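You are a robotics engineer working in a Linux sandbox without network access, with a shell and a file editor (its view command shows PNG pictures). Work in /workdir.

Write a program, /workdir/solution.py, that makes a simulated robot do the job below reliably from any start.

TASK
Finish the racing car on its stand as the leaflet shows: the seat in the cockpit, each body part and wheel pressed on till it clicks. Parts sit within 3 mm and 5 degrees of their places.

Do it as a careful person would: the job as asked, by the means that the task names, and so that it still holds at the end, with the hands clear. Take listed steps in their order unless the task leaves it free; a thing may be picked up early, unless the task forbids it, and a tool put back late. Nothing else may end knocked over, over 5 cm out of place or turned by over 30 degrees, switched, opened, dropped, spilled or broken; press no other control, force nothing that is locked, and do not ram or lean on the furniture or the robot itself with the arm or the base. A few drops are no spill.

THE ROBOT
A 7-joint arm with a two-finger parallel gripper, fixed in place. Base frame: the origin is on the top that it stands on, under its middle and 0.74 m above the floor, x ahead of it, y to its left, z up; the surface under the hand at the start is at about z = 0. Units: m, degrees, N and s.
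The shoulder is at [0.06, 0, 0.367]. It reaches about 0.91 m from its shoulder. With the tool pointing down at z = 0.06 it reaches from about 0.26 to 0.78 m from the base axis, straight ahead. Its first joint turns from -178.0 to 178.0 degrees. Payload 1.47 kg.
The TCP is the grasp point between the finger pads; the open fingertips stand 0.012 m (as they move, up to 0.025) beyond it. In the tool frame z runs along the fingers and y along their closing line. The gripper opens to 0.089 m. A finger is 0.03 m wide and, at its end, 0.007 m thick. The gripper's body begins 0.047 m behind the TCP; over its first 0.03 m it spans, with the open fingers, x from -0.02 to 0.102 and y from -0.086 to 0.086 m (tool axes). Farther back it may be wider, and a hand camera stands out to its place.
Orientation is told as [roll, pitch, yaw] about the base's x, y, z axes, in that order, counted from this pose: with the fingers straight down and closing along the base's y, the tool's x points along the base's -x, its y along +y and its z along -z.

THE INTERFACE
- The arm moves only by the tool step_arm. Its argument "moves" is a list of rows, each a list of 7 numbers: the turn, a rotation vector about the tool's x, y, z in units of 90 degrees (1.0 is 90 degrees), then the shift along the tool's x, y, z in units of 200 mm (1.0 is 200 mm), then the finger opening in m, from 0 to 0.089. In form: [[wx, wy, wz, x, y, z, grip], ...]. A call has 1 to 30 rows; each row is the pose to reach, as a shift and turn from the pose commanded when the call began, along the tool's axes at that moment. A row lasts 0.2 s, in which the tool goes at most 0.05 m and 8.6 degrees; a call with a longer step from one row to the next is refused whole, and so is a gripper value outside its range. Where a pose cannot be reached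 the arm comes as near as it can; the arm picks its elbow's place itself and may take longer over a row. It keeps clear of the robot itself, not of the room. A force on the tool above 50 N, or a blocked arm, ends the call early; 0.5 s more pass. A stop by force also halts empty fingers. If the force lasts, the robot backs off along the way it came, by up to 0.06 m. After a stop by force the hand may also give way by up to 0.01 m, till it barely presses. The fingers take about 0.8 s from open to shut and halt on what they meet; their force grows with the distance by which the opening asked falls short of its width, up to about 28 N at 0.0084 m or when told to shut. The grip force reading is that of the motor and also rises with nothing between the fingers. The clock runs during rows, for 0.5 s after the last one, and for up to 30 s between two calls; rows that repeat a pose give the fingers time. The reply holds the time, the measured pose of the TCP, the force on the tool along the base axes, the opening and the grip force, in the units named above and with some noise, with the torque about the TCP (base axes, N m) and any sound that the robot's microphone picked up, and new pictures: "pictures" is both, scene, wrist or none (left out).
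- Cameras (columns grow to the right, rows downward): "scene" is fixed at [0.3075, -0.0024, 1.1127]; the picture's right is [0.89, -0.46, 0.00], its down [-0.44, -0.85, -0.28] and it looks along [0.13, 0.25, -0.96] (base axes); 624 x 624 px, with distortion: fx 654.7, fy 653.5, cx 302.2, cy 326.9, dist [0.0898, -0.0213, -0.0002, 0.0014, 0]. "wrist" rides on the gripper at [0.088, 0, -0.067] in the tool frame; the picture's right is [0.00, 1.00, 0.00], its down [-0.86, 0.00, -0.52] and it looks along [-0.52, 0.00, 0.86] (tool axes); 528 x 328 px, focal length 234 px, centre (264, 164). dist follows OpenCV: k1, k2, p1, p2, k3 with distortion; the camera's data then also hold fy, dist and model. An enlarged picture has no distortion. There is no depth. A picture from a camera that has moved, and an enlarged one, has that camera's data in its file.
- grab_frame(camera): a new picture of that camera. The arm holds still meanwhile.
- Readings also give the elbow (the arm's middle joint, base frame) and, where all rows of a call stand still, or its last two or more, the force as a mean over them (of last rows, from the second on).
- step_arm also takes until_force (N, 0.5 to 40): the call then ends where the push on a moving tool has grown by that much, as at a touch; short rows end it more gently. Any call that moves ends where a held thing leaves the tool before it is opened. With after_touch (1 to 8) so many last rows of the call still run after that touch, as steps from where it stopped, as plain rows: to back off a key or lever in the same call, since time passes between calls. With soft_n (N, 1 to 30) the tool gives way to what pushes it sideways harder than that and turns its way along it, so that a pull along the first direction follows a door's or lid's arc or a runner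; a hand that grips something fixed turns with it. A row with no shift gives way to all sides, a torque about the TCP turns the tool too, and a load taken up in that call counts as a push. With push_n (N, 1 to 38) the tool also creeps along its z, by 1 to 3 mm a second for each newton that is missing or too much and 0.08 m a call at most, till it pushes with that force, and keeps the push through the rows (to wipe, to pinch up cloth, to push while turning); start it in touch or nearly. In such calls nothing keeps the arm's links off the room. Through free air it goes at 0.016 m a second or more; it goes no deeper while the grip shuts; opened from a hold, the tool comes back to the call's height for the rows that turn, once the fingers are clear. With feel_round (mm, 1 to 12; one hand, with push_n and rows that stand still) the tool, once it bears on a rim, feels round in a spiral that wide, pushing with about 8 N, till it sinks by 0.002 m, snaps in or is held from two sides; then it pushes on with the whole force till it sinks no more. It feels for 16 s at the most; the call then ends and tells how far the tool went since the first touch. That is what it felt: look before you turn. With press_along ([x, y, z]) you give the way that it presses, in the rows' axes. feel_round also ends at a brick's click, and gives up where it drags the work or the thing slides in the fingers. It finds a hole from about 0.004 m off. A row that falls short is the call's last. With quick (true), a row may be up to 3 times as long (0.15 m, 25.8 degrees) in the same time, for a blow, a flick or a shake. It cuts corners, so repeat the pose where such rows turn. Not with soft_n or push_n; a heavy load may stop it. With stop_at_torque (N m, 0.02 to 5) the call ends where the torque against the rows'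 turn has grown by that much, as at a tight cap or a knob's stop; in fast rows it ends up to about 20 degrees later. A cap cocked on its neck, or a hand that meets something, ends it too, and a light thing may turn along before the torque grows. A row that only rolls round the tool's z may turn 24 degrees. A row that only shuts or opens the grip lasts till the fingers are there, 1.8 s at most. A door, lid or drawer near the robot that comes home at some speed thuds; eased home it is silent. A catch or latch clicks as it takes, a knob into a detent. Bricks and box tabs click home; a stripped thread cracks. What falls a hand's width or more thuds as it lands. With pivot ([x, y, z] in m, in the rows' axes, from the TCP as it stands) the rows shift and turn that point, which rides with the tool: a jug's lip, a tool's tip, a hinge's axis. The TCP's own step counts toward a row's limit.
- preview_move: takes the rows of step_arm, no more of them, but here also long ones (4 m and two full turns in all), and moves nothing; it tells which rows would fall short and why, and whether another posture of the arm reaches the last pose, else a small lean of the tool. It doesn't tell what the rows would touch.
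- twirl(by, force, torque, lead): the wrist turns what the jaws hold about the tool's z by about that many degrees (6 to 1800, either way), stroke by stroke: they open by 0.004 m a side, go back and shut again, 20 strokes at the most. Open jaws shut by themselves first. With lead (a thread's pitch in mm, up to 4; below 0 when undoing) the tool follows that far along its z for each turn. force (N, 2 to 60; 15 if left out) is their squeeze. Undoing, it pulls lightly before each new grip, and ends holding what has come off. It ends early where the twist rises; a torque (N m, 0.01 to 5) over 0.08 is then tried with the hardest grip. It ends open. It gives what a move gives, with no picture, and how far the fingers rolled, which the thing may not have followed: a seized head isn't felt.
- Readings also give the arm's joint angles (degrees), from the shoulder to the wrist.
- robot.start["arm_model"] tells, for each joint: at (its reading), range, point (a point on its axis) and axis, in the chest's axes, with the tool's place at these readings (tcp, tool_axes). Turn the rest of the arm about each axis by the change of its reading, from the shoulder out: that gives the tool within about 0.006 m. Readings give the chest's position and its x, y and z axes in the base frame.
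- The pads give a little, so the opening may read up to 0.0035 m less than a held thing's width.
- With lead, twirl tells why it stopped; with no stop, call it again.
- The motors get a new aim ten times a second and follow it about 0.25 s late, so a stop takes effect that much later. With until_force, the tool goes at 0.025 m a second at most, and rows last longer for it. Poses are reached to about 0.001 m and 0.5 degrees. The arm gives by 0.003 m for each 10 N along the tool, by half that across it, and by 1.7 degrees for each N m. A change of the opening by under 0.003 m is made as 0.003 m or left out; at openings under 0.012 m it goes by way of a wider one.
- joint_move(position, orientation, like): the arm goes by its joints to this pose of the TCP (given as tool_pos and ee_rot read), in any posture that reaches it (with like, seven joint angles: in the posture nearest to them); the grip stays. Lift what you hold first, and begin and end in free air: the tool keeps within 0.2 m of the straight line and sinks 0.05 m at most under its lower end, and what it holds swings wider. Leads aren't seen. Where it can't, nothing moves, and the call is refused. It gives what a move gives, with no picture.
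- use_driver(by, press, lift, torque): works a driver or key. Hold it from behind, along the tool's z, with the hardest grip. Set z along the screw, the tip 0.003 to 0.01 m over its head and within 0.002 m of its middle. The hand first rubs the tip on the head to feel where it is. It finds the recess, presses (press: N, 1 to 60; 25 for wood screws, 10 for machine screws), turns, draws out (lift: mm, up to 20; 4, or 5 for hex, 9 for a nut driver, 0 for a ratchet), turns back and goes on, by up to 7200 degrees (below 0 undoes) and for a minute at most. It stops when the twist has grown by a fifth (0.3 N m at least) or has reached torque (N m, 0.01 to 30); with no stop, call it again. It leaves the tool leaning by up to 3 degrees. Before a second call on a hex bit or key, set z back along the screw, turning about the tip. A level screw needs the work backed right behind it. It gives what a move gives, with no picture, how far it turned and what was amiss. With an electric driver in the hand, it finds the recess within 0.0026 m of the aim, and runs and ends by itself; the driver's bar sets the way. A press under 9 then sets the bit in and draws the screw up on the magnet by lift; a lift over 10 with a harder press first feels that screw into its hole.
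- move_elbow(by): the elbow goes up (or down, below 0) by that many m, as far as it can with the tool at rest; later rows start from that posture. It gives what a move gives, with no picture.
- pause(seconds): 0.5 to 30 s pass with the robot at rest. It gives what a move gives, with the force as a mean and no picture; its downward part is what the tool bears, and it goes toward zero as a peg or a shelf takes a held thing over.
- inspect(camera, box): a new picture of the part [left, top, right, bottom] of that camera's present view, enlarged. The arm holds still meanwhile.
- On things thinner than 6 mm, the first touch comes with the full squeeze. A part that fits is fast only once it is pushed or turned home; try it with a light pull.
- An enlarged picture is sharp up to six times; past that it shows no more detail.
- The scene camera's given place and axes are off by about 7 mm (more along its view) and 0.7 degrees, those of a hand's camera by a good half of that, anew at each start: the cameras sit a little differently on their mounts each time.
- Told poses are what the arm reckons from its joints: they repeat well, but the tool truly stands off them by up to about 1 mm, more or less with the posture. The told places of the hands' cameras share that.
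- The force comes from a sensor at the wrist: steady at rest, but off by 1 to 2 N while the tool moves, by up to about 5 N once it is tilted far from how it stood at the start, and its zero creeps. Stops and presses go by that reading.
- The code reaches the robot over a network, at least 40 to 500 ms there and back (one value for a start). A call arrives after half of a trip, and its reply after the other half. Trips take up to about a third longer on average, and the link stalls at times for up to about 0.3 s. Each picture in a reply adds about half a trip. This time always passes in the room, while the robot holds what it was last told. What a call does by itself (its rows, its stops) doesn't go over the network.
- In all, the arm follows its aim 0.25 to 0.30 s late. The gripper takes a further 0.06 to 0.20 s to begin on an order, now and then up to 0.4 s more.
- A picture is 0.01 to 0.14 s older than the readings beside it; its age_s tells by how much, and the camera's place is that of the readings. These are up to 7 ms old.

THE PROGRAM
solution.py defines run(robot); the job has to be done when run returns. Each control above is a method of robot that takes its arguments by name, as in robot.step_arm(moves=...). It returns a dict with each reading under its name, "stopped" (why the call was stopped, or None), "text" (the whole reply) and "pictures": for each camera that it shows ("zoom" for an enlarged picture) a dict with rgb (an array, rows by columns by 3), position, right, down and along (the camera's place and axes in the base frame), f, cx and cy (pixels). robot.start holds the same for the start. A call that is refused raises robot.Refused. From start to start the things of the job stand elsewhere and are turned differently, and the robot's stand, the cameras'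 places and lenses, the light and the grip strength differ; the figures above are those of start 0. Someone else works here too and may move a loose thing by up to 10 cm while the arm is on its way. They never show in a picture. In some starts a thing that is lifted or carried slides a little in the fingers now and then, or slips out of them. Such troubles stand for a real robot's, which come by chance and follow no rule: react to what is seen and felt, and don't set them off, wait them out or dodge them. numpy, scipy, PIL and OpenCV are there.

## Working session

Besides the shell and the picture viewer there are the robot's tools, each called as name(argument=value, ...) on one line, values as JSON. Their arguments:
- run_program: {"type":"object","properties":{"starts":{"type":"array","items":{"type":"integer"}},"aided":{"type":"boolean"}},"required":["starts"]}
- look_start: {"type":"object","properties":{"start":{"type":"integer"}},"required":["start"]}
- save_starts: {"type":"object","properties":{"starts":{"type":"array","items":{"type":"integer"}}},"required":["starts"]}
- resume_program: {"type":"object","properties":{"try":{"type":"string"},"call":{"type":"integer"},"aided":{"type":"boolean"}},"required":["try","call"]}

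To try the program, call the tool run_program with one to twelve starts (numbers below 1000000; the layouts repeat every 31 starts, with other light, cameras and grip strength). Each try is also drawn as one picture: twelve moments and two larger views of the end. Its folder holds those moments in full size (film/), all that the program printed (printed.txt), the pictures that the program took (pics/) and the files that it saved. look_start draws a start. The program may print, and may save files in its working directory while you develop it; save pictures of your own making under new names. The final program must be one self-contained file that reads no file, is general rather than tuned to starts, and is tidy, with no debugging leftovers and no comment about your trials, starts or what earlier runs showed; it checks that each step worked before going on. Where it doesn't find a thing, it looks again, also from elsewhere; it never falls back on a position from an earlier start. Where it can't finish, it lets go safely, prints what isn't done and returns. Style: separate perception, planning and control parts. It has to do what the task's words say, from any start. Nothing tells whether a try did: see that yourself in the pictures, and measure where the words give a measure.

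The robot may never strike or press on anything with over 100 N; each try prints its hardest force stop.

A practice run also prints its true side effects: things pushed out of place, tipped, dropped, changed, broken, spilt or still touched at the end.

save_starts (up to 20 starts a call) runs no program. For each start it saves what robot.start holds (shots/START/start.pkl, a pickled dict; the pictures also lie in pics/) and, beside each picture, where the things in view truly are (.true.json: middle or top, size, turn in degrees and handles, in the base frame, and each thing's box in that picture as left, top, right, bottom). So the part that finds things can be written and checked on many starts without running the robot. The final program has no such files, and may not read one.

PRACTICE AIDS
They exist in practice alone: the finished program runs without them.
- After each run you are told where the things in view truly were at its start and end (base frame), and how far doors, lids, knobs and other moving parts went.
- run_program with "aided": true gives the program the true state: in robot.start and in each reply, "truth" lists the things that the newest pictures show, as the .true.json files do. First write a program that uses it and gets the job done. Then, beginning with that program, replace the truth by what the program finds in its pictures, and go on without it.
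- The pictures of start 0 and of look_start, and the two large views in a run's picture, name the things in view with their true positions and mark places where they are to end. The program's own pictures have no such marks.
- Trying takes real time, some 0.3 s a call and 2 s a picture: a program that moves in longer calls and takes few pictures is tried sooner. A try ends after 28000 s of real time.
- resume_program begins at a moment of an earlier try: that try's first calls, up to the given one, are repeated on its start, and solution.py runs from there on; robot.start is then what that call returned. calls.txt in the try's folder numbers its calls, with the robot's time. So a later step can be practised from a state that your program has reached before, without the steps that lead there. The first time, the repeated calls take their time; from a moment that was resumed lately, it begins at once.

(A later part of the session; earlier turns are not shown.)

run_program(starts=[20,1], aided=true)

```text
start 20: the program ran to its end; ended at 998 s after 669 calls; force stops 0; side effects: none; picture: runs/046_start20/film.png
truly, at the start (base frame, m): racing seat middle [0.33, 0.296, 0.018], turned 70.0 degrees; front aerofoil middle [0.447, 0.099, 0.008], turned 45.0 degrees; nose cone middle [0.682, 0.199, 0.009], turned -69.0 degrees; left side pod middle [0.391, 0.424, 0.012], turned -48.0 degrees; right side pod middle [0.561, 0.333, 0.012], turned 53.0 degrees; engine cowl middle [0.345, 0.217, 0.018], turned -116.0 degrees; tail spoiler middle [0.783, 0.224, 0.021], turned 79.0 degrees; yellow-ringed slick tyre middle [0.306, 0.375, 0.024], turned 0.0 degrees; red-ringed slick tyre middle [0.23, 0.375, 0.024], turned 0.0 degrees; yellow-ringed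 slick tyre middle [0.634, 0.375, 0.024], turned 0.0 degrees; red-ringed slick tyre middle [0.71, 0.375, 0.024], turned 0.0 degrees; car leaflet middle [0.352, 0.585, 0.133], turned 1.0 degrees
truly, at the end (base frame, m): racing seat middle [0.47, 0.3, 0.056], turned 0.0 degrees; front aerofoil middle [0.47, 0.183, 0.041], turned 0.0 degrees; nose cone middle [0.47, 0.225, 0.059], turned 0.0 degrees; left side pod middle [0.442, 0.333, 0.046], turned 0.0 degrees; right side pod middle [0.499, 0.333, 0.046], turned 0.0 degrees; engine cowl middle [0.47, 0.372, 0.068], turned 0.0 degrees; tail spoiler middle [0.471, 0.461, 0.013], turned 1.0 degrees; yellow-ringed slick tyre middle [0.306, 0.375, 0.024], turned -10.0 degrees; red-ringed slick tyre middle [0.23, 0.375, 0.024], turned 0.0 degrees; yellow-ringed slick tyre middle [0.634, 0.375, 0.024], turned 0.0 degrees; red-ringed slick tyre middle [0.71, 0.375, 0.024], turned 0.0 degrees
seat | !no_grip_is_to_be_had !been_moved 1p >0/0 0
right side pod | 2 >3/2 3 >0/5 0
left side pod | 0 >0/0 0
engine cowl | 0p >0/0 0
front aerofoil | 0 >0/0 0
nose cone | !no_grip_is_to_be_had 1p >4/0 4 >0/7 0
tail spoiler | 0 | !no_grip_is_to_be_had !no_grip_is_to_be_had !no_grip_is_to_be_had !no_grip_is_to_be_had !no_grip_is_to_be_had FAILED

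start 1: the program ran to its end; ended at 506 s after 346 calls; force stops 0; side effects: none; picture: runs/046_start1/film.png
truly, at the start (base frame, m): racing seat middle [0.363, 0.058, 0.018], turned 165.0 degrees; front aerofoil middle [0.114, 0.524, 0.008], turned 120.0 degrees; nose cone middle [0.577, 0.252, 0.009], turned 10.0 degrees; left side pod middle [0.286, 0.301, 0.012], turned 142.0 degrees; right side pod middle [0.508, 0.271, 0.012], turned -119.0 degrees; engine cowl middle [0.513, 0.128, 0.018], turned -24.0 degrees; tail spoiler middle [0.744, 0.202, 0.021], turned 102.0 degrees; yellow-ringed slick tyre middle [0.256, 0.375, 0.024], turned 0.0 degrees; red-ringed slick tyre middle [0.18, 0.375, 0.024], turned 0.0 degrees; yellow-ringed slick tyre middle [0.584, 0.375, 0.024], turned 0.0 degrees; red-ringed slick tyre middle [0.66, 0.375, 0.024], turned 0.0 degrees
truly, at the end (base frame, m): racing seat middle [0.42, 0.294, 0.062], turned 0.0 degrees; front aerofoil middle [0.114, 0.524, 0.008], turned 120.0 degrees; nose cone middle [0.577, 0.252, 0.009], turned 10.0 degrees; left side pod middle [0.286, 0.301, 0.012], turned 142.0 degrees; right side pod middle [0.508, 0.271, 0.012], turned -119.0 degrees; engine cowl middle [0.513, 0.128, 0.018], turned -24.0 degrees; tail spoiler middle [0.744, 0.202, 0.021], turned 102.0 degrees; yellow-ringed slick tyre middle [0.256, 0.375, 0.024], turned 0.0 degrees; red-ringed slick tyre middle [0.18, 0.375, 0.024], turned 0.0 degrees; yellow-ringed slick tyre middle [0.584, 0.375, 0.024], turned 0.0 degrees; red-ringed slick tyre middle [0.66, 0.375, 0.024], turned 0.0 degrees
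seat | 0 | 0p !been_moved 0p !been_moved !no_grip_is_to_be_had !no_grip_is_to_be_had !there_is_no_good_approach !there_is_no_good_approach !been_moved !no_grip_is_to_be_had 0p !been_moved !no_grip_is_to_be_had 0p !been_moved 0p !been_moved FAILED
```

```bash
cd /workdir; ls; wc -l src/*; cat dev/build.sh; ls runs | tail -20
```

```text
dev
pics
runs
shots
solution.py
src
start0
v
   180 src/10_geometry.py
   204 src/20_shapes.py
   203 src/30_edges.py
   247 src/40_search.py
   203 src/45_lookout.py
   151 src/50_routes.py
   304 src/55_grips.py
   126 src/60_arm.py
   443 src/70_job.py
  2061 total
#!/bin/bash
cd /workdir; cat src/*.py "$@" > solution.py; python3 -m py_compile solution.py && rm -rf __pycache__
036_start4
037_start0
037_start2
037_start4
038_start2
039_start2
040_start2
040_start7
041_start25
042_start25
042_start26
043_start25
043_start26
044_start20
044_start24
044_start30
045_start1
045_start20
046_start1
046_start20
```

```bash
cd /workdir; cat src/70_job.py
```

```text
# ======================================================================
# Control: the job
# ======================================================================

ATTEMPTS = 12
WIDE_VIEW = 0.07
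GRAZE, LIGHT_TOUCH, TOUCH, PRESS_FORCES = 2.2, 3.5, 6.0, (26.0, 32.0, 38.0)
# The part in the tool's axes, its width between the fingers, and how often it may still be tried on with this grip.
Held = namedtuple("Held", "load width tries")


class Builder:
    def __init__(self, robot):
        self.arm = Arm(robot)
        self.eyes = Lookout(robot, self.arm)
        self.planner = Planner(robot.start)
        self.held = self.last_spot = None
        self.misses = 0

    # ---- getting about

    def way_to(self, spot):
        arm, eyes = self.arm, self.eyes
        things = eyes.obstacles() + ([eyes.car] if eyes.car else [])
        poses = route(arm.polar(), spot, arm.opening, self.held and self.held.load, things)
        if poses is None:
            raise NoWay("there is no way there")
        return poses

    def travel(self, goal):
        """Takes the hand over everything to a pose in free air, mending the arm's posture where that is amiss."""
        arm = self.arm
        if self.planner.joints.solve(goal) is None:
            raise NoWay("that is out of reach")
        for mend in (self.straighten_elbow, self.reset_posture, None):
            poses = self.way_to(to_polar(goal))
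            if arm.can_follow(poses) and not (mend and arm.wrist_flipped()):
                break
            if mend is None:
                raise NoWay("the arm can't go that way")
            mend()
        if not arm.follow(poses):
            raise Trouble("the arm was stopped on its way")
        self.straighten_elbow()

    def has_drifted(self):
        """Whether the joints stand far from the posture that the planner counts on."""
        angles = self.planner.joints.solve(self.arm.aim)
        return self.arm.wrist_flipped() or (angles is not None and np.abs(angles - self.arm.joints).max() > 20)

    def straighten_elbow(self):
        if self.has_drifted():
            self.arm.raise_elbow()

    def reset_posture(self):
        """Lifts the hand high and there swings the joints back to the usual posture."""
        arm, (azimuth, _, _, twist, _, _) = self.arm, self.arm.polar()
        if self.has_drifted():
            arm.follow(self.way_to(np.array([azimuth, 0.4, 0.35, twist, 0, 0])))
            usual = from_polar(azimuth, 0.4, 0.35, np.clip(twist % 360, 90, 270))
            if arm.tool[2, 3] > 0.3:
                arm.swing(usual, self.planner.joints.solve(usual))

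    def lookout_pose(self, azimuth):
        return from_polar(np.clip(azimuth, -150, 150), 0.44, LOOKOUT_HEIGHT, 180, 0, -27)

    def looking_at(self, point, distance, twist):
        """An upright tool pose from which the camera has the point in the upper middle of its picture."""
        tool = pose(from_polar(bearing(point), 0, 0, twist)[:3, :3])
        return shift(point - carry(tool @ self.eyes.camera, [0, -0.1 * distance, distance])) @ tool

    # ---- getting to know the bench

    def find_car(self):
        eyes, ahead = self.eyes, bearing(self.arm.tool[:3, 3])
        eyes.car = find_chassis(eyes.first, [eyes.fingers_in(eyes.first), ROBOT_STAND])
        if eyes.car:
            ahead = bearing(eyes.car.middle)
        first = self.lookout_pose(ahead)
        self.arm.swing(first, self.planner.joints.solve(first))
        for offset in (0, 35, -35, -70, 70, 105, -105):
            self.travel(self.lookout_pose(ahead + offset))
            view = eyes.look()
            eyes.car = find_chassis(view, [eyes.fingers_in(view), ROBOT_STAND])
            if eyes.car:
                return
        raise Trouble("the chassis is nowhere to be seen")

    def get_bearings(self):
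        """Finds the car and the leaflet, and calibrates the camera on the chassis."""
        self.find_car()
        eyes, views = self.eyes, []
        for offset in (0, 25, -25, 45):
            self.travel(self.lookout_pose(bearing(eyes.car.middle) + offset))
            views.append(eyes.look())
            if offset == 0:
                whole = eyes.view_of(eyes.car)
            eyes.leaflet = find_leaflet(views, [eyes.fingers_in(view) for view in views], eyes.car)
            if eyes.leaflet and offset:
                break
        if eyes.leaflet is None:
            raise Trouble("the leaflet is nowhere to be seen")
        close, middle = [whole], carry(eyes.car.pose, [0, -0.02, 0.04])
        for twist in (100, 260, 140, 220):
            self.travel(self.looking_at(middle, 0.25, twist))
            close.append(eyes.look())
            if len(close) > 2 and eyes.calibrate(close):
                break
        else:
            raise Trouble("the chassis doesn't show clearly enough")
        for view in views:
            view.camera = view.told @ eyes.mount
        eyes.leaflet = find_leaflet(views, [eyes.fingers_in(view) for view in views], eyes.car) or eyes.leaflet

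    def viewpoints(self, point):
        """Three tool poses from which a spot on the table is seen from different sides."""
        tools = [self.lookout_pose(bearing(point))]
        for twist in (110, 250):
            spot = to_polar(self.looking_at(point * [1, 1, 0], 0.4, twist))
            tools.append(from_polar(spot[0], np.clip(spot[1], 0.3, 0.6), *spot[2:]))
        return tools

    def search(self):
        """Looks over the table, from one spot after another, till no part is missing."""
        eyes, near = self.eyes, self.last_spot
        tools = [] if near is None else list(np.roll(self.viewpoints(near), -self.misses, axis=0))
        tools += [self.lookout_pose(bearing(eyes.car.middle) + offset) for offset in (0, 35, -35, 65, -65)]
        for across, along in itertools.product((0, -0.25, 0.25), (-0.15, 0.02)):
            tools += self.viewpoints(carry(eyes.car.pose, [across, along, 0]))[1:]
        for tool in tools:
            if not eyes.missing():
                return
            with contextlib.suppress(Trouble):
                self.travel(tool)
                self.arm.set_grip(FULL_OPENING)
                eyes.take_stock(eyes.look(), near)
        eyes.may_be_tipped.update(eyes.missing())

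    # ---- taking a part

    def part_for(self, where):
        """The loose part for a place; of two wheels, the one on that side of the car."""
        parts = [body for body in self.eyes.loose if body.name == where.part]
        outward = (self.eyes.car.pose @ where.pose)[:3, 0]
        return max(parts, key=lambda body: body.middle @ outward, default=None)

    def plan_pick(self, part, present=None):
        eyes = self.eyes
        pick = self.planner.pick(part, eyes.place_of(part), eyes.car, eyes.obstacles(but=part), present)
        if pick is None:
            eyes.loose.remove(part)
            self.planner.failed.clear()
            self.last_spot, self.misses = part.middle, self.misses + 1
            raise Trouble("no grip is to be had")
        return pick

    def approach(self, part):
        """Brings the open hand over a part and looks again, till a grip is planned from right above it."""
        arm, eyes = self.arm, self.eyes
        pick = self.plan_pick(part)
        for _ in range(5):
            above = pick.grip.tool @ shift(0, 0, -APPROACH)
            roomy = room([above], WIDE_VIEW, None, [eyes.car] + eyes.obstacles(), 0.012) >= 0.012
            try:
                arm.set_grip(max(pick.opening, WIDE_VIEW * roomy))
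                self.travel(above)
            except Trouble:
                self.planner.failed.add(pick.grip.key)
                raise
            self.last_spot = part.middle
            seen = eyes.refine(part)
            eyes.take_stock(eyes.look(), self.last_spot, but=seen)
            part = seen or self.part_for(eyes.place_of(part))
            if part is None:
                self.planner.tried[pick.grip.kind] += 1
                raise Trouble("it has been moved")
            former, pick = pick, self.plan_pick(part, pick.grip.tool)
            if agree(arm.aim, pick.grip.tool @ shift(0, 0, -APPROACH), 0.015, 15):
                if arm.can_follow(line(arm.aim, pick.grip.tool)):
                    return part, pick
                self.planner.failed.add(pick.grip.key)
                pick = self.plan_pick(part)
            elif former.grip.key != pick.grip.key:
                self.planner.failed.add(former.grip.key)
        raise Trouble("there is no good approach")

    def close_on(self, part, pick):
        """Goes down round a part, shuts the fingers and looks how it sits in them."""
        arm, eyes, grip = self.arm, self.eyes, pick.grip
        above = grip.tool @ shift(0, 0, -APPROACH)
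        self.planner.tried[grip.kind] += 1
        arm.grip = pick.opening
        arm.follow(line(arm.aim, above) + [above] * 2 + line(above, grip.tool @ shift(0, 0, -0.04), 0.02))
        seen = eyes.refine(part)
        if seen is None or seen.off(part) > 5.5 * MM:
            arm.go(above)
            raise Trouble("it has been moved")
        arm.go_by((seen.middle - part.middle) * [0.7, 0.7, 0] + 0.02 * grip.tool[:3, 2], 0.05, until_force=TOUCH)
        if arm.go(arm.aim @ shift(0, 0, 0.02), 0.025, until_force=TOUCH) and arm.squeeze(grip.width):
            eyes.loose.remove(seen)
            gripped = seen.at(grip.swivel @ seen.pose)
            load = in_hand(gripped, arm.tool)
            self.held = Held(eyes.load_taken(load) or load, grip.width, 2 * grip.firm)
            return
        self.planner.failed.add(grip.key)
        eyes.may_be_tipped.add(part.name)
        arm.set_grip(max(pick.opening, arm.opening + RELEASE))
        arm.go(above)
        raise Trouble("the fingers missed it")

    def take(self, where):
        """Picks up the part for a place, or else the one that is in its way, and lifts it clear."""
        arm, eyes = self.arm, self.eyes
        if where.part in eyes.missing():
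            self.search()
        part = self.part_for(where)
        if part is None:
            self.misses += 2
            raise Trouble("it is nowhere to be seen")
        part, pick = self.approach(self.planner.first_to_take(part, where, eyes.car, eyes.obstacles(but=part)))
        self.close_on(part, pick)
        if pick.draw.any():
            arm.go_by(pick.draw * EZ, 0.02)
            if not arm.go_by(pick.draw * [1, 1, 0], 0.025, until_force=TOUCH):
                self.back_out(part, pick)
        rise = self.planner.clear_rise(arm.aim, self.held.load, arm.opening, [eyes.car] + eyes.obstacles())
        if not arm.go_by(rise * EZ, 0.025, until_force=TOUCH):
            self.back_out(part, pick)

    def back_out(self, part, pick):
        """Returns a part that has caught on something to where it lay, for another grip."""
        arm, tool = self.arm, pick.grip.tool
        arm.go(shift(0, 0, tool[2, 3] + MM - arm.aim[2, 3]) @ arm.aim, 0.02, until_force=TOUCH)
        arm.go(tool, 0.02, until_force=TOUCH)
        self.let_go(-APPROACH * tool[:3, 2])
        self.planner.failed.add(pick.grip.key)
        self.eyes.loose.append(part)
        raise Trouble("it doesn't come up freely")

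    def check_load(self):
        """Looks how the part sits in the fingers now, and returns that view."""
        arm, eyes, load = self.arm, self.eyes, self.held.load
        view = eyes.view_of(load.at(arm.tool @ load.pose))
        seen = eyes.load_in(view, load)
        self.held = self.held._replace(load=seen or load)
        if seen is None or not agree(seen.pose, load.pose, 5 * MM, 4):
            self.held = self.held._replace(tries=0)
            raise Trouble("it has shifted in the fingers")
        return view

    # ---- putting a part down

    def let_go(self, *retreats):
        self.arm.set_grip(self.held.width + RELEASE)
        self.held, self.last_spot = None, self.arm.tool[:3, 3]
        for retreat in retreats:
            self.arm.go_by(retreat, 0.04)

    def lower(self):
        """Lowers the held part till it touches, and leaves it there; returns the tool's pose at the touch."""
        arm = self.arm
        for _ in range(10):
            if arm.push(-EZ, LIGHT_TOUCH):
                break
        touch = arm.aim
        arm.go_by(MM * EZ, 0.02)
        self.let_go(retreat_from(touch))
        return touch

    def set_down(self):
        """Puts the held part on the table, as nearly upright as the hand allows, where it can be gripped anew."""
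        arm, eyes, (load, width, _) = self.arm, self.eyes, self.held
        for stance in self.planner.spare_spots(load, width, eyes.place_of(load), eyes.car, eyes.obstacles(), arm.tool[:3, 3]):
            with contextlib.suppress(NoWay):
                self.travel(shift(0, 0, 0.015) @ stance.tool)
                break
        else:
            raise Trouble("there is no room to put it down")
        if not agree(self.lower(), stance.tool, 4 * MM, 5) or stance.fall:
            eyes.may_be_tipped.add(load.name)
        else:
            eyes.loose.append(stance.rest)

    # ---- mounting a part

    def holding_at(self, where, car, offset):
        return car @ shift(offset) @ where.pose @ inverse(self.held.load.pose)

    def line_up(self, where):
        """Brings the held part before its place; returns the car's pose as seen from there."""
        arm, eyes = self.arm, self.eyes
        outward = -inward_at(where, eyes.car.pose)
        self.travel(shift(0.015 * outward) @ self.holding_at(where, eyes.car.pose, where.hover))
        self.check_load()
        load, width, _ = self.held
        if self.planner.mounting_cost(load, width, where, eyes.car, eyes.obstacles()) >= DETOUR:
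            raise Trouble("it has turned in the fingers")
        if not arm.go(self.holding_at(where, eyes.car.pose, where.hover), 0.025, until_force=TOUCH):
            arm.go_by(0.02 * outward)
            raise Trouble("something is in the way")
        view = self.check_load()
        return eyes.car_seen_in(view, load.at(arm.tool @ self.held.load.pose)).pose

    def slip_on(self, where, car):
        """Slides the held part into its place as far as a light push takes it, feeling for the way if need be."""
        arm, inward, clicks = self.arm, inward_at(where, car), self.arm.clicks
        entry, home = self.holding_at(where, car, where.entry), self.holding_at(where, car, np.zeros(3))
        before = shift(-4 * MM * inward) @ entry
        arm.follow(line(arm.aim, before, 2 * MM) + line(before, entry, 2 * MM))
        for width in (0, 2, 4):
            if width:
                arm.feel(inward, width)
            arm.push(inward, TOUCH)
            if arm.clicks > clicks or (home - arm.tool)[:3, 3] @ inward < min(0.36 * np.linalg.norm(where.entry), 5 * MM):
                return
        arm.go_by(-0.02 * inward, 0.02)
        raise Trouble("it doesn't go on")

    def seat_in(self, where, car):
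        """Dips a front corner of the seat into the cockpit, feels for the walls there, rights the seat and lowers it."""
        arm, (across, along, up) = self.arm, car[:3, :3].T
        corner = squared(self.held.load).pose @ shift(SEAT_CORNER)
        home = car @ where.pose @ shift(SEAT_CORNER)

        def holding(spot, tip):
            return pose(home[:3, :3] @ rotation(tip * SEAT_TIP), spot) @ inverse(corner)

        arm.go(holding(home[:3, 3] + where.entry[2] * up + 3.5 * MM * (along - across), 1.0), 0.02)
        arm.push(-up, GRAZE, 0.01)
        dipped = (arm.tool @ corner)[:3, 3] @ up
        arm.go_by(MM * up)
        if all(arm.push(way, GRAZE, 0.01) for way in (across, -along) * 2):
            spot, play = (arm.tool @ corner)[:3, 3], 0.4 * MM * (along - across)
            arm.follow([holding(spot + (1 - tip) * play, tip) for tip in np.linspace(1, 0, 9)], until_force=TOUCH)
            for force in (LIGHT_TOUCH, TOUCH):
                arm.push(-up, force, 0.02)
                if dipped - (arm.tool @ corner)[:3, 3] @ up > SEAT_SINKS:
                    return
        arm.go_by(0.025 * up, 0.02)
        raise Trouble("it doesn't go in")

    def press(self, inward, clicks):
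        """Presses harder and harder till there have been more clicks than these; tells whether there have."""
        for force in PRESS_FORCES:
            if self.arm.clicks == clicks:
                self.arm.push(inward, force)
        return self.arm.clicks > clicks

    def press_bare(self, home, inward, clicks):
        """Presses with shut fingers on a part that is in its place but has not clicked; tells whether it does."""
        arm, before = self.arm, shift(-0.04 * inward) @ home
        arm.set_grip(0.0)
        arm.follow(line(arm.aim, shift(0, 0, 0.05) @ before) + line(shift(0, 0, 0.05) @ before, before, 0.01))
        arm.push(inward, TOUCH) or arm.push(inward, TOUCH)
        clicked = self.press(inward, clicks)
        arm.go_by(-0.015 * inward, 0.05)
        arm.go(shift(0, 0, 0.07) @ home)
        arm.set_grip(FULL_OPENING)
        return clicked

    def mount(self, where):
        """Puts the held part in its place, presses it on, lets go and looks whether it is there."""
        arm, eyes = self.arm, self.eyes
        self.held = self.held._replace(tries=self.held.tries - 1)
        car, clicks = self.line_up(where), arm.clicks
        needs_click = where.part != "seat"
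        (self.slip_on if needs_click else self.seat_in)(where, car)
        inward, home = inward_at(where, car), self.holding_at(where, car, np.zeros(3))
        clicked = needs_click and self.press(inward, clicks)
        self.let_go(car[:3, :3] @ where.aside / 2 + 3 * MM * EZ, 0.067 * EZ)
        arm.set_grip(FULL_OPENING)
        body, in_place = eyes.part_on_car(where)
        if needs_click and not clicked and body is not None:
            clicked = self.press_bare(home, inward, clicks)
            body, in_place = eyes.part_on_car(where)
        if clicked or (in_place and not needs_click):
            eyes.note_mounted(where)
            return
        eyes.may_be_tipped.add(where.part)
        eyes.loose += [body] if body is not None else []
        raise Trouble("it isn't home")

    # ---- the whole job

    def note_if_dropped(self):
        """Tries the grip, and gives the held part up as fallen if the fingers find nothing."""
        arm = self.arm
        with contextlib.suppress(Trouble):
            arm.squeeze(self.held.width)
        if arm.opening < arm.grip + 4 * MM:
            self.eyes.may_be_tipped.add(self.held.load.name)
            self.held, self.last_spot = None, arm.tool[:3, 3]

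    def finish(self, where):
        """Does one step of the leaflet; tells whether it is done."""
        eyes, self.misses = self.eyes, 0
        self.planner.tried.clear()
        for _ in range(ATTEMPTS):
            if self.misses > 4:
                break
            try:
                if self.held is None:
                    self.take(where)
                load, width, tries = self.held
                if (load.name == where.part and tries > 0
                        and self.planner.mounting_cost(load, width, where, eyes.car, eyes.obstacles()) < DETOUR):
                    self.mount(where)
                    return True
                self.set_down()
            except Trouble as trouble:
                print(f"{where.title}: {trouble}")
                if self.held is not None:
                    self.note_if_dropped()
        return False

    def stand_clear(self):
        """Puts down what the hand still holds, and lifts the hand away from everything."""
        arm = self.arm
        for free_hand in (self.set_down, self.lower):
            if self.held is not None:
                with contextlib.suppress(Trouble):
                    free_hand()
        spot = arm.polar()
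        with contextlib.suppress(Trouble):
            self.travel(from_polar(spot[0], np.clip(spot[1], 0.32, 0.42), max(spot[2], 0.28), np.clip(spot[3], 30, 330)))


def run(robot):
    builder = Builder(robot)
    try:
        builder.get_bearings()
        builder.search()
        builder.eyes.note_cradles()
        for where in STEPS:
            if not builder.finish(where):
                break
    except Trouble as trouble:
        print(f"Stopped: {trouble}")
    builder.stand_clear()
    left = [where.title for where in builder.eyes.to_do]
    print("Not done: " + ", ".join(left) if left else "Done: the car is finished")
```

```bash
cd /workdir; cat src/55_grips.py src/60_arm.py
```

```text
# ======================================================================
# Planning: the leaflet's steps, and how to take hold of each part
# ======================================================================

# Where a part belongs on the car; from there, the shifts to where the push begins, away from its neighbours, and
# to where the hand looks.
Place = namedtuple("Place", "title part pose entry aside hover")


def place(title, part, position, entry, aside=(0, 0, 0), angle=0):
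    position, entry, aside = np.array([position, entry, aside]) * MM
    hover = entry * (1 + 5 * MM / np.linalg.norm(entry)) + aside
    return Place(title, part, shift(position) @ turn(EZ, angle), entry, aside, hover)


STEPS = [
    place("seat", "seat", (0, -15.6, 38.0), (0, 0, 20.5)),
    place("right side pod", "right pod", (28.8, 17.6, 34.2), (0, 0, 9), aside=(4, 0, 0)),
    place("left side pod", "left pod", (-28.8, 17.6, 34.2), (0, 0, 9), aside=(-4, 0, 0)),
    place("engine cowl", "cowl", (0, 56.8, 50.1), (0, 0, 9), aside=(0, 3, 0)),
    place("front aerofoil", "aerofoil", (0, -131.8, 33.5), (0, 0, 9)),
    place("nose cone", "nose", (0, -89.7, 50.1), (0, 0, 9), aside=(0, -3, 0)),
    place("tail spoiler", "spoiler", (0, 126.9, 50.2), (0, 0, 9)),
    place("right front wheel", "front wheel", (50.7, FRONT_AXLE, AXLE_HEIGHT), (15, 0, 0)),
    place("left front wheel", "front wheel", (-50.7, FRONT_AXLE, AXLE_HEIGHT), (-15, 0, 0), angle=180),
    place("right rear wheel", "rear wheel", (49.9, REAR_AXLE, AXLE_HEIGHT), (15, 0, 0)),
    place("left rear wheel", "rear wheel", (-49.9, REAR_AXLE, AXLE_HEIGHT), (-15, 0, 0), angle=180),
]
# The seat goes in tipped, is righted about this point on its leading edge, and then has to sink so far at the least.
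SEAT_CORNER, SEAT_TIP, SEAT_SINKS = np.array([9.9, -15.85, 2]) * MM, np.radians([6.0, 10.0, 0.0]), 13.5 * MM

# The fingertips close along the axis, at the point or up to the bite beyond it, and stay over the floor (all in
# mm). Only a firm pinch serves to press the part on; the others fetch it to where a firm one can be had.
Pinch = namedtuple("Pinch", "point axis width bite floor slides firm")


def firm(point, axis, width, bite, floor=1.5, slides=(0,)):
    return Pinch(point, axis, width, bite, floor, slides, True)


def light(point, axis, width, bite, slides=(0, -9, 9, -14, 14)):
    return Pinch(point, axis, width, bite, 1.5, slides, False)


def from_either_side(point, axis, width, bite):
    return [light(spot, axis, width, bite) for spot in [point] + mirrored([point])]


def pod_pinches(side):
    return [firm((6 * side, 0, 6), EY, 56.8, 2), light((-5 * side, 0, 6), EY, 56.8, 4),
            light((0, -8, 13), EX, 25.4, 9), light((0, -24, 13), EX, 25.4, 9), light((-2 * side, 16, 10), EX, 23, 8),
            light((0, -14, 11.5), EZ, 23, 8)]


DIAMETERS = [turn(EX, spin)[:3, 1] for spin in range(0, 180, 30)]
WHEEL_PINCHES = ([firm((3.5, 0, 0), axis, 41.8, 8, slides=(0, -3, 3, -9, 9)) for axis in DIAMETERS]
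                 + [light((-7, 0, 0), axis, 41.8, 10) for axis in DIAMETERS[::2]])
PINCHES = {
    "seat": [firm((0, 10, 29.5), EX, 19.8, 7, floor=22.5, slides=(0, -6, 6)),
             light((0, 9, 24), EX, 19.8, 12), light((0, 5, 10), EX, 19.8, 7),
             light((0, 8.5, 29), EY, 14.5, 6, slides=(0, -3, 3)),
             light((0, 0, 5), EY, 31.7, 6, slides=(0, -9, 9)), light((0, 12, 17.85), EZ, 35.7, 6, slides=(0, -9, 9))],
    "right pod": pod_pinches(1),
    "left pod": pod_pinches(-1),
    "cowl": [firm((0, -20, 19), EX, 29.3, 10, floor=6), light((0, -40, 20), EX, 29.3, 12),
             light((0, 5, 14), EX, 27.5, 10), light((0, 30, 9), EX, 22.5, 7), light((0, -34, 17.6), EZ, 35.2, 8)],
    "aerofoil": [firm((0, 1.35, 8.5), EY, 22.9, 4, floor=4.5), light((0, 1.35, 9.5), EY, 22.9, 5),
                 *from_either_side((51, 0, 5), EY, 28.6, 3.5), light((0, -5, 6.5), EZ, 13, 3)],
    "nose": [firm((0, 14, 9), EX, 25.2, 7), light((0, 10, 11.5), EX, 25, 9), light((0, 38, 10), EX, 27, 8),
             light((0, -14, 9), EX, 22, 7), light((0, -34, 6), EX, 19, 4), light((0, 28, 8.8), EZ, 17.7, 7)],
    "spoiler": [firm((0, 0, 25), EX, 56.5, 11), light((0, 0, 31), EX, 56.5, 16), light((0, 0, 18), EX, 56.5, 10),
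                *from_either_side((27, 0, 30), EY, 26.7, 10), *from_either_side((27, 3, 20.3), EZ, 40.6, 10)],
    "front wheel": WHEEL_PINCHES,
    "rear wheel": WHEEL_PINCHES,
}
TILTS, LEANS, SKEWS = (0, -12, 12, -24, 24, -36, 36, -48, 48), (0, -9, 9, -18, 18, -27, 27), (-20, 20, -40, 40)
PAD_HALF_WIDTH, FINGER_THICKNESS = 16 * MM, 7 * MM
APPROACH, LIFT, CLEAR, RELEASE = 0.085, 0.09, 1.2 * MM, 6 * MM
DETOUR, NO_GAIN = 12.0, 30.0

# The fingers have to straddle the span. Where they lean or are set askew, the part swivels into line as they shut.
Grip = namedtuple("Grip", "cost kind key tool span width swivel firm")
Pick = namedtuple("Pick", "grip opening draw")
# How a held part is put down: the tool's pose, how the part then lies, and how far (mm) it has to fall for that.
Stance = namedtuple("Stance", "cost tool rest fall")


def inward_at(where, car):
    return car[:3, :3] @ -where.entry / np.linalg.norm(where.entry)


def grips_on(part, skews):
    """Ways to close the fingers on a part as it lies, the best first."""
    grips, wheel, upright = [], is_wheel(part), is_upright(part) and lies_flat(part)
    for (number, pinch), skew in itertools.product(enumerate(PINCHES[part.name]), skews):
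        point = carry(part.pose, np.array(pinch.point) * MM)
        axis, width = (turn(EZ, skew) @ part.pose)[:3, :3] @ pinch.axis, pinch.width * MM
        straddle = (width + 2 * PAD_HALF_WIDTH * abs(math.sin(math.radians(skew)))) / math.cos(math.radians(skew))
        if abs(axis[2]) > 0.75 or (pinch.firm and not (upright or wheel)) or (skew and (pinch.firm or straddle > 0.06)):
            continue
        for side, tilt, lean in itertools.product((1, -1), TILTS, LEANS):
            across = np.cross(EZ, side * axis) / np.linalg.norm(axis[:2])
            frame = pose(np.column_stack([across, side * axis, np.cross(across, side * axis)]), point)
            frame = frame @ turn(EX, lean) @ turn(EY, tilt)
            swivel = shift(point) @ turn_onto(side * part.pose[:3, :3] @ pinch.axis, frame[:3, 1]) @ shift(-point)
            droop = PAD_HALF_WIDTH * abs(frame[2, 0]) + (straddle / 2 + 4 * MM + FINGER_THICKNESS) * abs(frame[2, 1])
            for slide in pinch.slides:
                height = frame[2, 3] + slide * MM * frame[2, 0] - droop - pinch.floor * MM
                bite = min(pinch.bite * MM, height / -frame[2, 2])
                if bite >= 0:
                    cost = ((not pinch.firm) + 0.6 * (tilt / 12) ** 2 + (0.3 if wheel and upright else 2) * (lean / 9) ** 2
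                            + (slide / 9) ** 4 + (skew / 20) ** 2 + 2 * (1 - bite / (pinch.bite * MM)))
                    grips.append(Grip(cost, (part.name, number, side), (part.name, *part.middle.round(2), number, side, tilt, lean, slide, skew),
                                      frame @ shift(slide * MM, 0, bite - fingertip(width)), straddle, width, swivel,
                                      pinch.firm and (wheel or lean == 0)))
    return sorted(grips, key=lambda grip: grip.cost)


def in_hand(part, tool):
    """The part as a body in the tool's axes."""
    load = part.at(inverse(tool) @ part.pose)
    return spun_towards(load, -EZ) if is_wheel(part) else load


def squared(load):
    """A held part with flat sides, turned so that these lie flush with the pads."""
    side = load.pose[:3, 0]
    return load.at(shift(load.middle) @ turn_onto(side, np.sign(side[1]) * EY) @ shift(-load.middle) @ load.pose)


def retreat_from(tool):
    """The shift that takes the open hand off a part on the table; a leaning hand goes level, lest it tip the part back."""
    back = -tool[:3, 2]
    return 0.05 * (back if back[2] > 0.87 else unit(back * [1, 1, 0]))


def awkwardness(part):
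    """A cost for getting a part upright: less where a quarter turn about the line between the pads does that."""
    if is_upright(part):
        return 0.0
    hinge, degrees = hinge_between(part.pose[2, :3], EZ)
    return 20.0 if degrees < 110 and any(abs(hinge @ pinch.axis) > 0.9 for pinch in PINCHES[part.name]) else 50.0


def stances(load, width, spare=0.0):
    """Ways to put a held part down, the best first: flat on one of its sides, or on an edge from which it falls there."""
    (downs, ends, falls, margins), rests = tumbles(load.name), resting(load.name)
    seen = downs @ load.pose[:3, :3].T
    table = (np.concatenate(load.points) @ seen.T).max(0)
    lows = np.array([table - (points @ seen.T).max(0) for points in hand(np.eye(4), width + RELEASE).points])
    leans = np.degrees(np.arccos(seen[:, 2].clip(-1, 1)))
    costs = np.array([awkwardness(rest) for rest in rests])[ends]
    costs += 0.6 * falls + 0.15 * (leans / 12) ** 2 + np.abs(seen[:, 1]) * np.where(falls > 0, 30, 4)
    costs += (falls > 0) * (1 + 12 * np.exp((10 - margins) / 7))
    groups = [np.flatnonzero(high_enough(lows - spare * (leans > 30)) & (ends == end) & (leans < most))
              for end in range(len(rests)) for most in (50, 65, 78, 88)]
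    found = []
    for best in {group[costs[group].argmin()] for group in groups if len(group)}:
        rest = rests[ends[best]]
        poised = on_table(rest.at(rest.pose @ turn_onto(downs[best], downs[ends[best]])))
        found.append(Stance(costs[best], poised.pose @ inverse(load.pose), rest, falls[best]))
    return sorted(found, key=lambda stance: stance.cost)


class Planner:
    """Chooses grips and spots that the arm reaches and where nothing is in the way."""

    def __init__(self, start):
        self.joints = Joints(start)
        self.failed, self.tried = set(), Counter()

    def strain(self, *tools):
        """A cost for tool poses that are awkward for the arm; infinite for those out of its reach."""
        cost = 0.0
        for tool in tools:
            angles = self.joints.solve(tool)
            if angles is None:
                return math.inf
            cost = max(cost, (abs(angles[6]) - 125) / 20, (45 - angles[3]) / 10, (abs(angles[4]) - 40) / 20,
                       (8 - angles[5]) / 4)
        return cost

    def mounting_cost(self, load, width, where, car, obstacles):
        """What it costs to bring a part, held so, to its place and to let go there; infinite if that can't be done."""
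        home = car.pose @ where.pose @ inverse(load.pose)
        if home[2, 2] > -0.6 or not over_table(home, width + RELEASE):
            return math.inf
        hover = shift(car.pose[:3, :3] @ where.hover) @ home
        poses = [home, hover] + [shift(0, 0, rise) @ tool for tool in (home, hover) for rise in (0.02, 0.05)]
        gap = room(poses, width + RELEASE, None, [car] + obstacles, 3 * MM)
        return self.strain(home, shift(0, 0, LIFT) @ hover) + (3 * MM - gap) / MM if gap > 0.5 * MM else math.inf

    def onward_cost(self, part, grip, where, car, obstacles):
        """What it costs to go on from a grip: to the car, or else by way of the table."""
        load = in_hand(part, grip.tool)
        cost = self.mounting_cost(load, grip.width, where, car, obstacles) if grip.firm else math.inf
        if cost < DETOUR:
            return cost
        if is_upright(part):
            return DETOUR
        return DETOUR + min([stance.cost + NO_GAIN * (awkwardness(stance.rest) >= awkwardness(part))
                             for stance in stances(load, grip.width, 2 * MM)], default=math.inf)

    def way_out(self, part, grip, obstacles):
        """The level shift after which the gripped part can go straight up; None if there is none."""
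        column = Body(part.name, [Solid(solid.stuff, np.r_[points, points + LIFT * EZ] / MM)
                                  for solid, points in zip(part.solids, part.points)])
        wanted = min(CLEAR, part.gap(obstacles, 3 * CLEAR) - (0.3 if lies_flat(part) else 2) * MM)
        load, ways = part.at(inverse(grip.tool) @ part.pose), [turn(EZ, angle)[:3, 0] for angle in range(0, 360, 20)]

        def goes_up(draw, spare):
            rises = [shift(draw + rise * EZ) @ grip.tool for rise in (0.015, 0.03, 0.05, 0.07, LIFT)]
            return (column.at(shift(draw)).gap(obstacles, spare) >= spare
                    and room(rises, grip.width, None, obstacles, CLEAR) >= CLEAR and self.strain(rises[0]) < math.inf)

        if goes_up(np.zeros(3), wanted):
            return np.zeros(3)
        for length in np.arange(0.005, 0.1, 0.005):
            ways = [way for way in ways if room([shift(way * length + 2 * MM * EZ) @ grip.tool], grip.width, load,
                                                obstacles, wanted) >= wanted]
            for way in ways:
                if goes_up(way * length, 4 * MM):
                    return way * length + 2 * MM * EZ
        return None

    def clear_rise(self, tool, load, opening, obstacles):
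        """How far a gripped part has to go up till it and the hand have room to be carried off."""
        rises = np.arange(WHEEL_LIFT, LIFT, 0.01)
        return next((rise for rise in rises if room([shift(0, 0, rise) @ tool], opening, load, obstacles, 0.014) >= 0.014), LIFT)

    def entry_for(self, part, grip, obstacles):
        """The opening with which the hand gets to a grip and what that costs; None if it doesn't."""
        if room([grip.tool], grip.span, None, obstacles, CLEAR) < CLEAR:
            return None
        poses = [grip.tool @ shift(0, 0, -back) for back in (0, 0.02, 0.04, 0.06, APPROACH)]
        for penalty, spare in ((0, 14 * MM), (0.5, 10 * MM), (1.5, 6.5 * MM)):
            opening = grip.span + spare
            gap = room(poses, opening, None, obstacles, 4 * MM)
            if gap > CLEAR and over_table(grip.tool, opening) and room(poses[:2], opening, None, [part], 0.5 * MM) >= 0.5 * MM:
                return opening, penalty + (4 * MM - gap) / MM
        return None

    def best_of(self, grips, part, where, car, obstacles, present=None, detour=math.inf):
        """The cheapest of these ways to take a part for its place, or None. One near the present pose is preferred."""
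        best, best_cost, things = None, math.inf, [car] + obstacles
        for grip in grips:
            cost = grip.cost + 2 * self.tried[grip.kind] + (present is not None and apart(present, grip.tool)[1] > 10)
            if cost + (0 if grip.firm else DETOUR) >= best_cost or grip.key in self.failed:
                continue
            entry = self.entry_for(part, grip, things)
            if entry is None:
                continue
            cost += entry[1] + self.strain(grip.tool, grip.tool @ shift(0, 0, -APPROACH))
            gripped = part.at(grip.swivel @ part.pose)
            onward = self.onward_cost(gripped, grip, where, car, obstacles) if cost < best_cost else math.inf
            if cost + onward < best_cost and onward < detour and gripped.gap(things, 0) >= part.gap(things, 0):
                draw = self.way_out(gripped, grip, things)
                if draw is not None:
                    best, best_cost = Pick(grip, entry[0], draw), cost + onward
        return best

    def pick(self, part, where, car, obstacles, present=None):
        """The best way to take a part for its place, with the fingers askew only if nothing else will do; or None."""
        return (self.best_of(grips_on(part, [0]), part, where, car, obstacles, present)
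                or self.best_of(grips_on(part, SKEWS), part, where, car, obstacles, present))

    def leads_on(self, part, where, car, obstacles):
        """Whether a part that lay so could be taken: straight to the car if it is upright, else to a better stance."""
        grips = [grip for grip in grips_on(part, [0]) if grip.firm or not is_upright(part)][:300]
        return self.best_of(grips, part, where, car, obstacles, detour=DETOUR + awkwardness(part)) is not None

    def first_to_take(self, part, where, car, obstacles):
        """The part itself, or else a loose neighbour without which it could be taken."""
        near = [other for other in obstacles if other.name in SHAPES and part.gap([other], 0.05) < 0.05]
        if near and not self.pick(part, where, car, obstacles):
            for other in sorted(near, key=lambda other: part.gap([other], 0.05)):
                if self.pick(part, where, car, [body for body in obstacles if body is not other]):
                    return other
        return part

    def moved_to(self, spots, stance, width, things):
        """The stance at each of the spots where there is room for it and the arm gets to it, the easy ones first."""
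        for (spare, ease), spot, angle in itertools.product(((0.04, 1), (0.015, 3)), spots, (0, 180, 90, -90, 45, -45, 135, -135)):
            there, spare = spot @ turn(EZ, angle), spare + 0.04 * (stance.fall > 2)
            tool, rest = there @ stance.tool, stance.rest.at(there @ stance.rest.pose)
            poses = [tool, shift(retreat_from(tool)) @ tool]
            if (rest.gap(things, spare) >= spare and room(poses, width + RELEASE, None, things, 0.01) >= 0.01
                    and self.strain(*poses) < ease):
                yield stance._replace(tool=tool, rest=rest)

    def spare_spots(self, load, width, where, car, obstacles, near):
        """Stances for a held part on free table, each unlike those before; first those from which it can be taken on."""
        grid = itertools.product(np.arange(-0.3, 0.31, 0.03), np.arange(-0.3, 0.07, 0.03), [0])
        points = [point for point in carry(car.pose, list(grid)) * [1, 1, 0] if math.dist(point[:2], SHOULDER[:2]) > 0.3]
        points.sort(key=lambda point: math.dist(point, near) + 2 * abs(math.dist(point[:2], SHOULDER[:2]) - 0.45))
        spots, offered = [shift(point) @ turn(EZ, heading(car.pose @ where.pose)) for point in points], []
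        for choosy, stance in itertools.product((True, False), stances(load, width)[:6]):
            for moved in itertools.islice(self.moved_to(spots, stance, width, [car] + obstacles), 10):
                if (not any(agree(moved.tool, other, 0.2, 30) for other in offered)
                        and (not choosy or self.leads_on(moved.rest, where, car, obstacles))):
                    offered.append(moved.tool)
                    yield moved


# ======================================================================
# Control: the arm
# ======================================================================

class Trouble(Exception):
    """A move or a check that did not come out as planned."""


class NoWay(Trouble):
    """A move that can't be made, and so wasn't begun."""


class Arm:
    """Moves the tool through poses in the base frame, and keeps track of the pose last commanded."""

    def __init__(self, robot):
        self.robot = robot
        self.grip, self.squeezing, self.clicks = FULL_OPENING, False, 0
        self.read(robot.start)

    def read(self, reply, aim=None):
        self.tool = tool_pose(reply["tool_pos"], reply["ee_rot"])
        self.joints = np.array(reply["joint angles"], float)
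        self.opening = reply["gripper_width"]
        self.stopped = bool(reply["stopped"]) or "out of reach" in reply["text"]
        self.dropped = "left the tool" in (reply["stopped"] or "")
        self.clicks += any(line.startswith("heard") and ("snap" in line or "click" in line)
                           for line in reply["text"].splitlines())
        self.aim = self.tool if aim is None or self.stopped else aim

    def polar(self):
        """The present polar pose, its twist counted as the last joint stands."""
        spot = to_polar(self.aim)
        joint = self.joints[6] + 180
        spot[3] = joint + wrap(spot[3] - joint)
        return spot

    def wrist_flipped(self):
        return self.joints[5] < 0 or abs(self.joints[4]) > 115

    def rows(self, poses):
        rows, last = [], np.zeros(3)
        for goal in poses:
            step = inverse(self.aim) @ goal
            vector = rotation_vector(step)
            if vector @ last < -1:
                vector *= 1 - 2 * math.pi / np.linalg.norm(vector)
            rows.append([*(vector / (math.pi / 2)).tolist(), *(step[:3, 3] / 0.2).tolist(), float(self.grip)])
            last = vector
        return rows

    def step(self, poses, **options):
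        try:
            self.read(self.robot.step_arm(moves=self.rows(poses), **options), poses[-1])
        except self.robot.Refused as refusal:
            raise Trouble(f"a move was refused ({refusal})") from None
        if self.dropped and self.squeezing:
            raise Trouble("it slipped out of the fingers")

    def settle(self):
        """Gives the arm time to catch up, then counts on from where it stands if it still is off its aim."""
        if not agree(self.aim, self.tool, 1.5 * MM, 1.0):
            self.step([self.aim] * 2)
        if not agree(self.aim, self.tool, 1.5 * MM, 1.0):
            self.aim = self.tool

    def follow(self, poses, **options):
        """Runs through the poses; tells whether it came to their end."""
        for first in range(0, len(poses), 24):
            self.step(poses[first:first + 24], **options)
            if self.stopped:
                return False
        self.settle()
        return not poses or agree(poses[-1], self.tool, 6 * MM, 2.5)

    def go(self, goal, speed=0.1, **options):
        return self.follow(line(self.aim, goal, 0.2 * speed), **options)

    def go_by(self, offset, speed=0.1, **options):
        return self.go(shift(offset) @ self.aim, speed, **options)

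    def push(self, direction, force, reach=0.03):
        """Creeps along a direction till the tool meets that force and lets up; tells whether it met it."""
        self.step([shift(direction * reach * k / 30) @ self.aim for k in range(1, 31)], until_force=force)
        return self.stopped

    def feel(self, direction, width):
        """Feels round in a spiral so many mm wide while pushing lightly, till what is held sinks in."""
        self.step([self.aim] * 30, push_n=9.0, feel_round=width, press_along=(self.aim[:3, :3].T @ direction).tolist())
        self.aim = self.tool

    def set_grip(self, opening):
        self.grip, self.squeezing = min(opening, FULL_OPENING), False
        self.step([self.aim] * 2)

    def squeeze(self, width):
        """Grips with the full force; tells whether something that wide is between the fingers.

        They are not told to shut, for their tips would then swing down onto the table if they missed."""
        self.set_grip(width - 14 * MM if width > 26 * MM else 0.0)
        self.step([self.aim] * 3)
        self.squeezing = True
        return -6 * MM < self.opening - width < 3 * MM

    def swing(self, goal, angles):
        """Goes to a pose by the joints, into the posture nearest to the angles; tells whether it could."""
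        try:
            self.read(self.robot.joint_move(position=goal[:3, 3].tolist(), orientation=tool_angles(goal).tolist(),
                                            like=angles.tolist()), goal)
        except self.robot.Refused:
            return False
        self.settle()
        return not self.stopped

    def raise_elbow(self):
        with contextlib.suppress(self.robot.Refused):
            self.read(self.robot.move_elbow(by=0.3), self.aim)

    def can_follow(self, poses):
        some = poses[::-1][::len(poses) // 30 + 1][::-1]
        try:
            return not some or "fall short" not in self.robot.preview_move(moves=self.rows(some))["text"]
        except self.robot.Refused:
            return False
```

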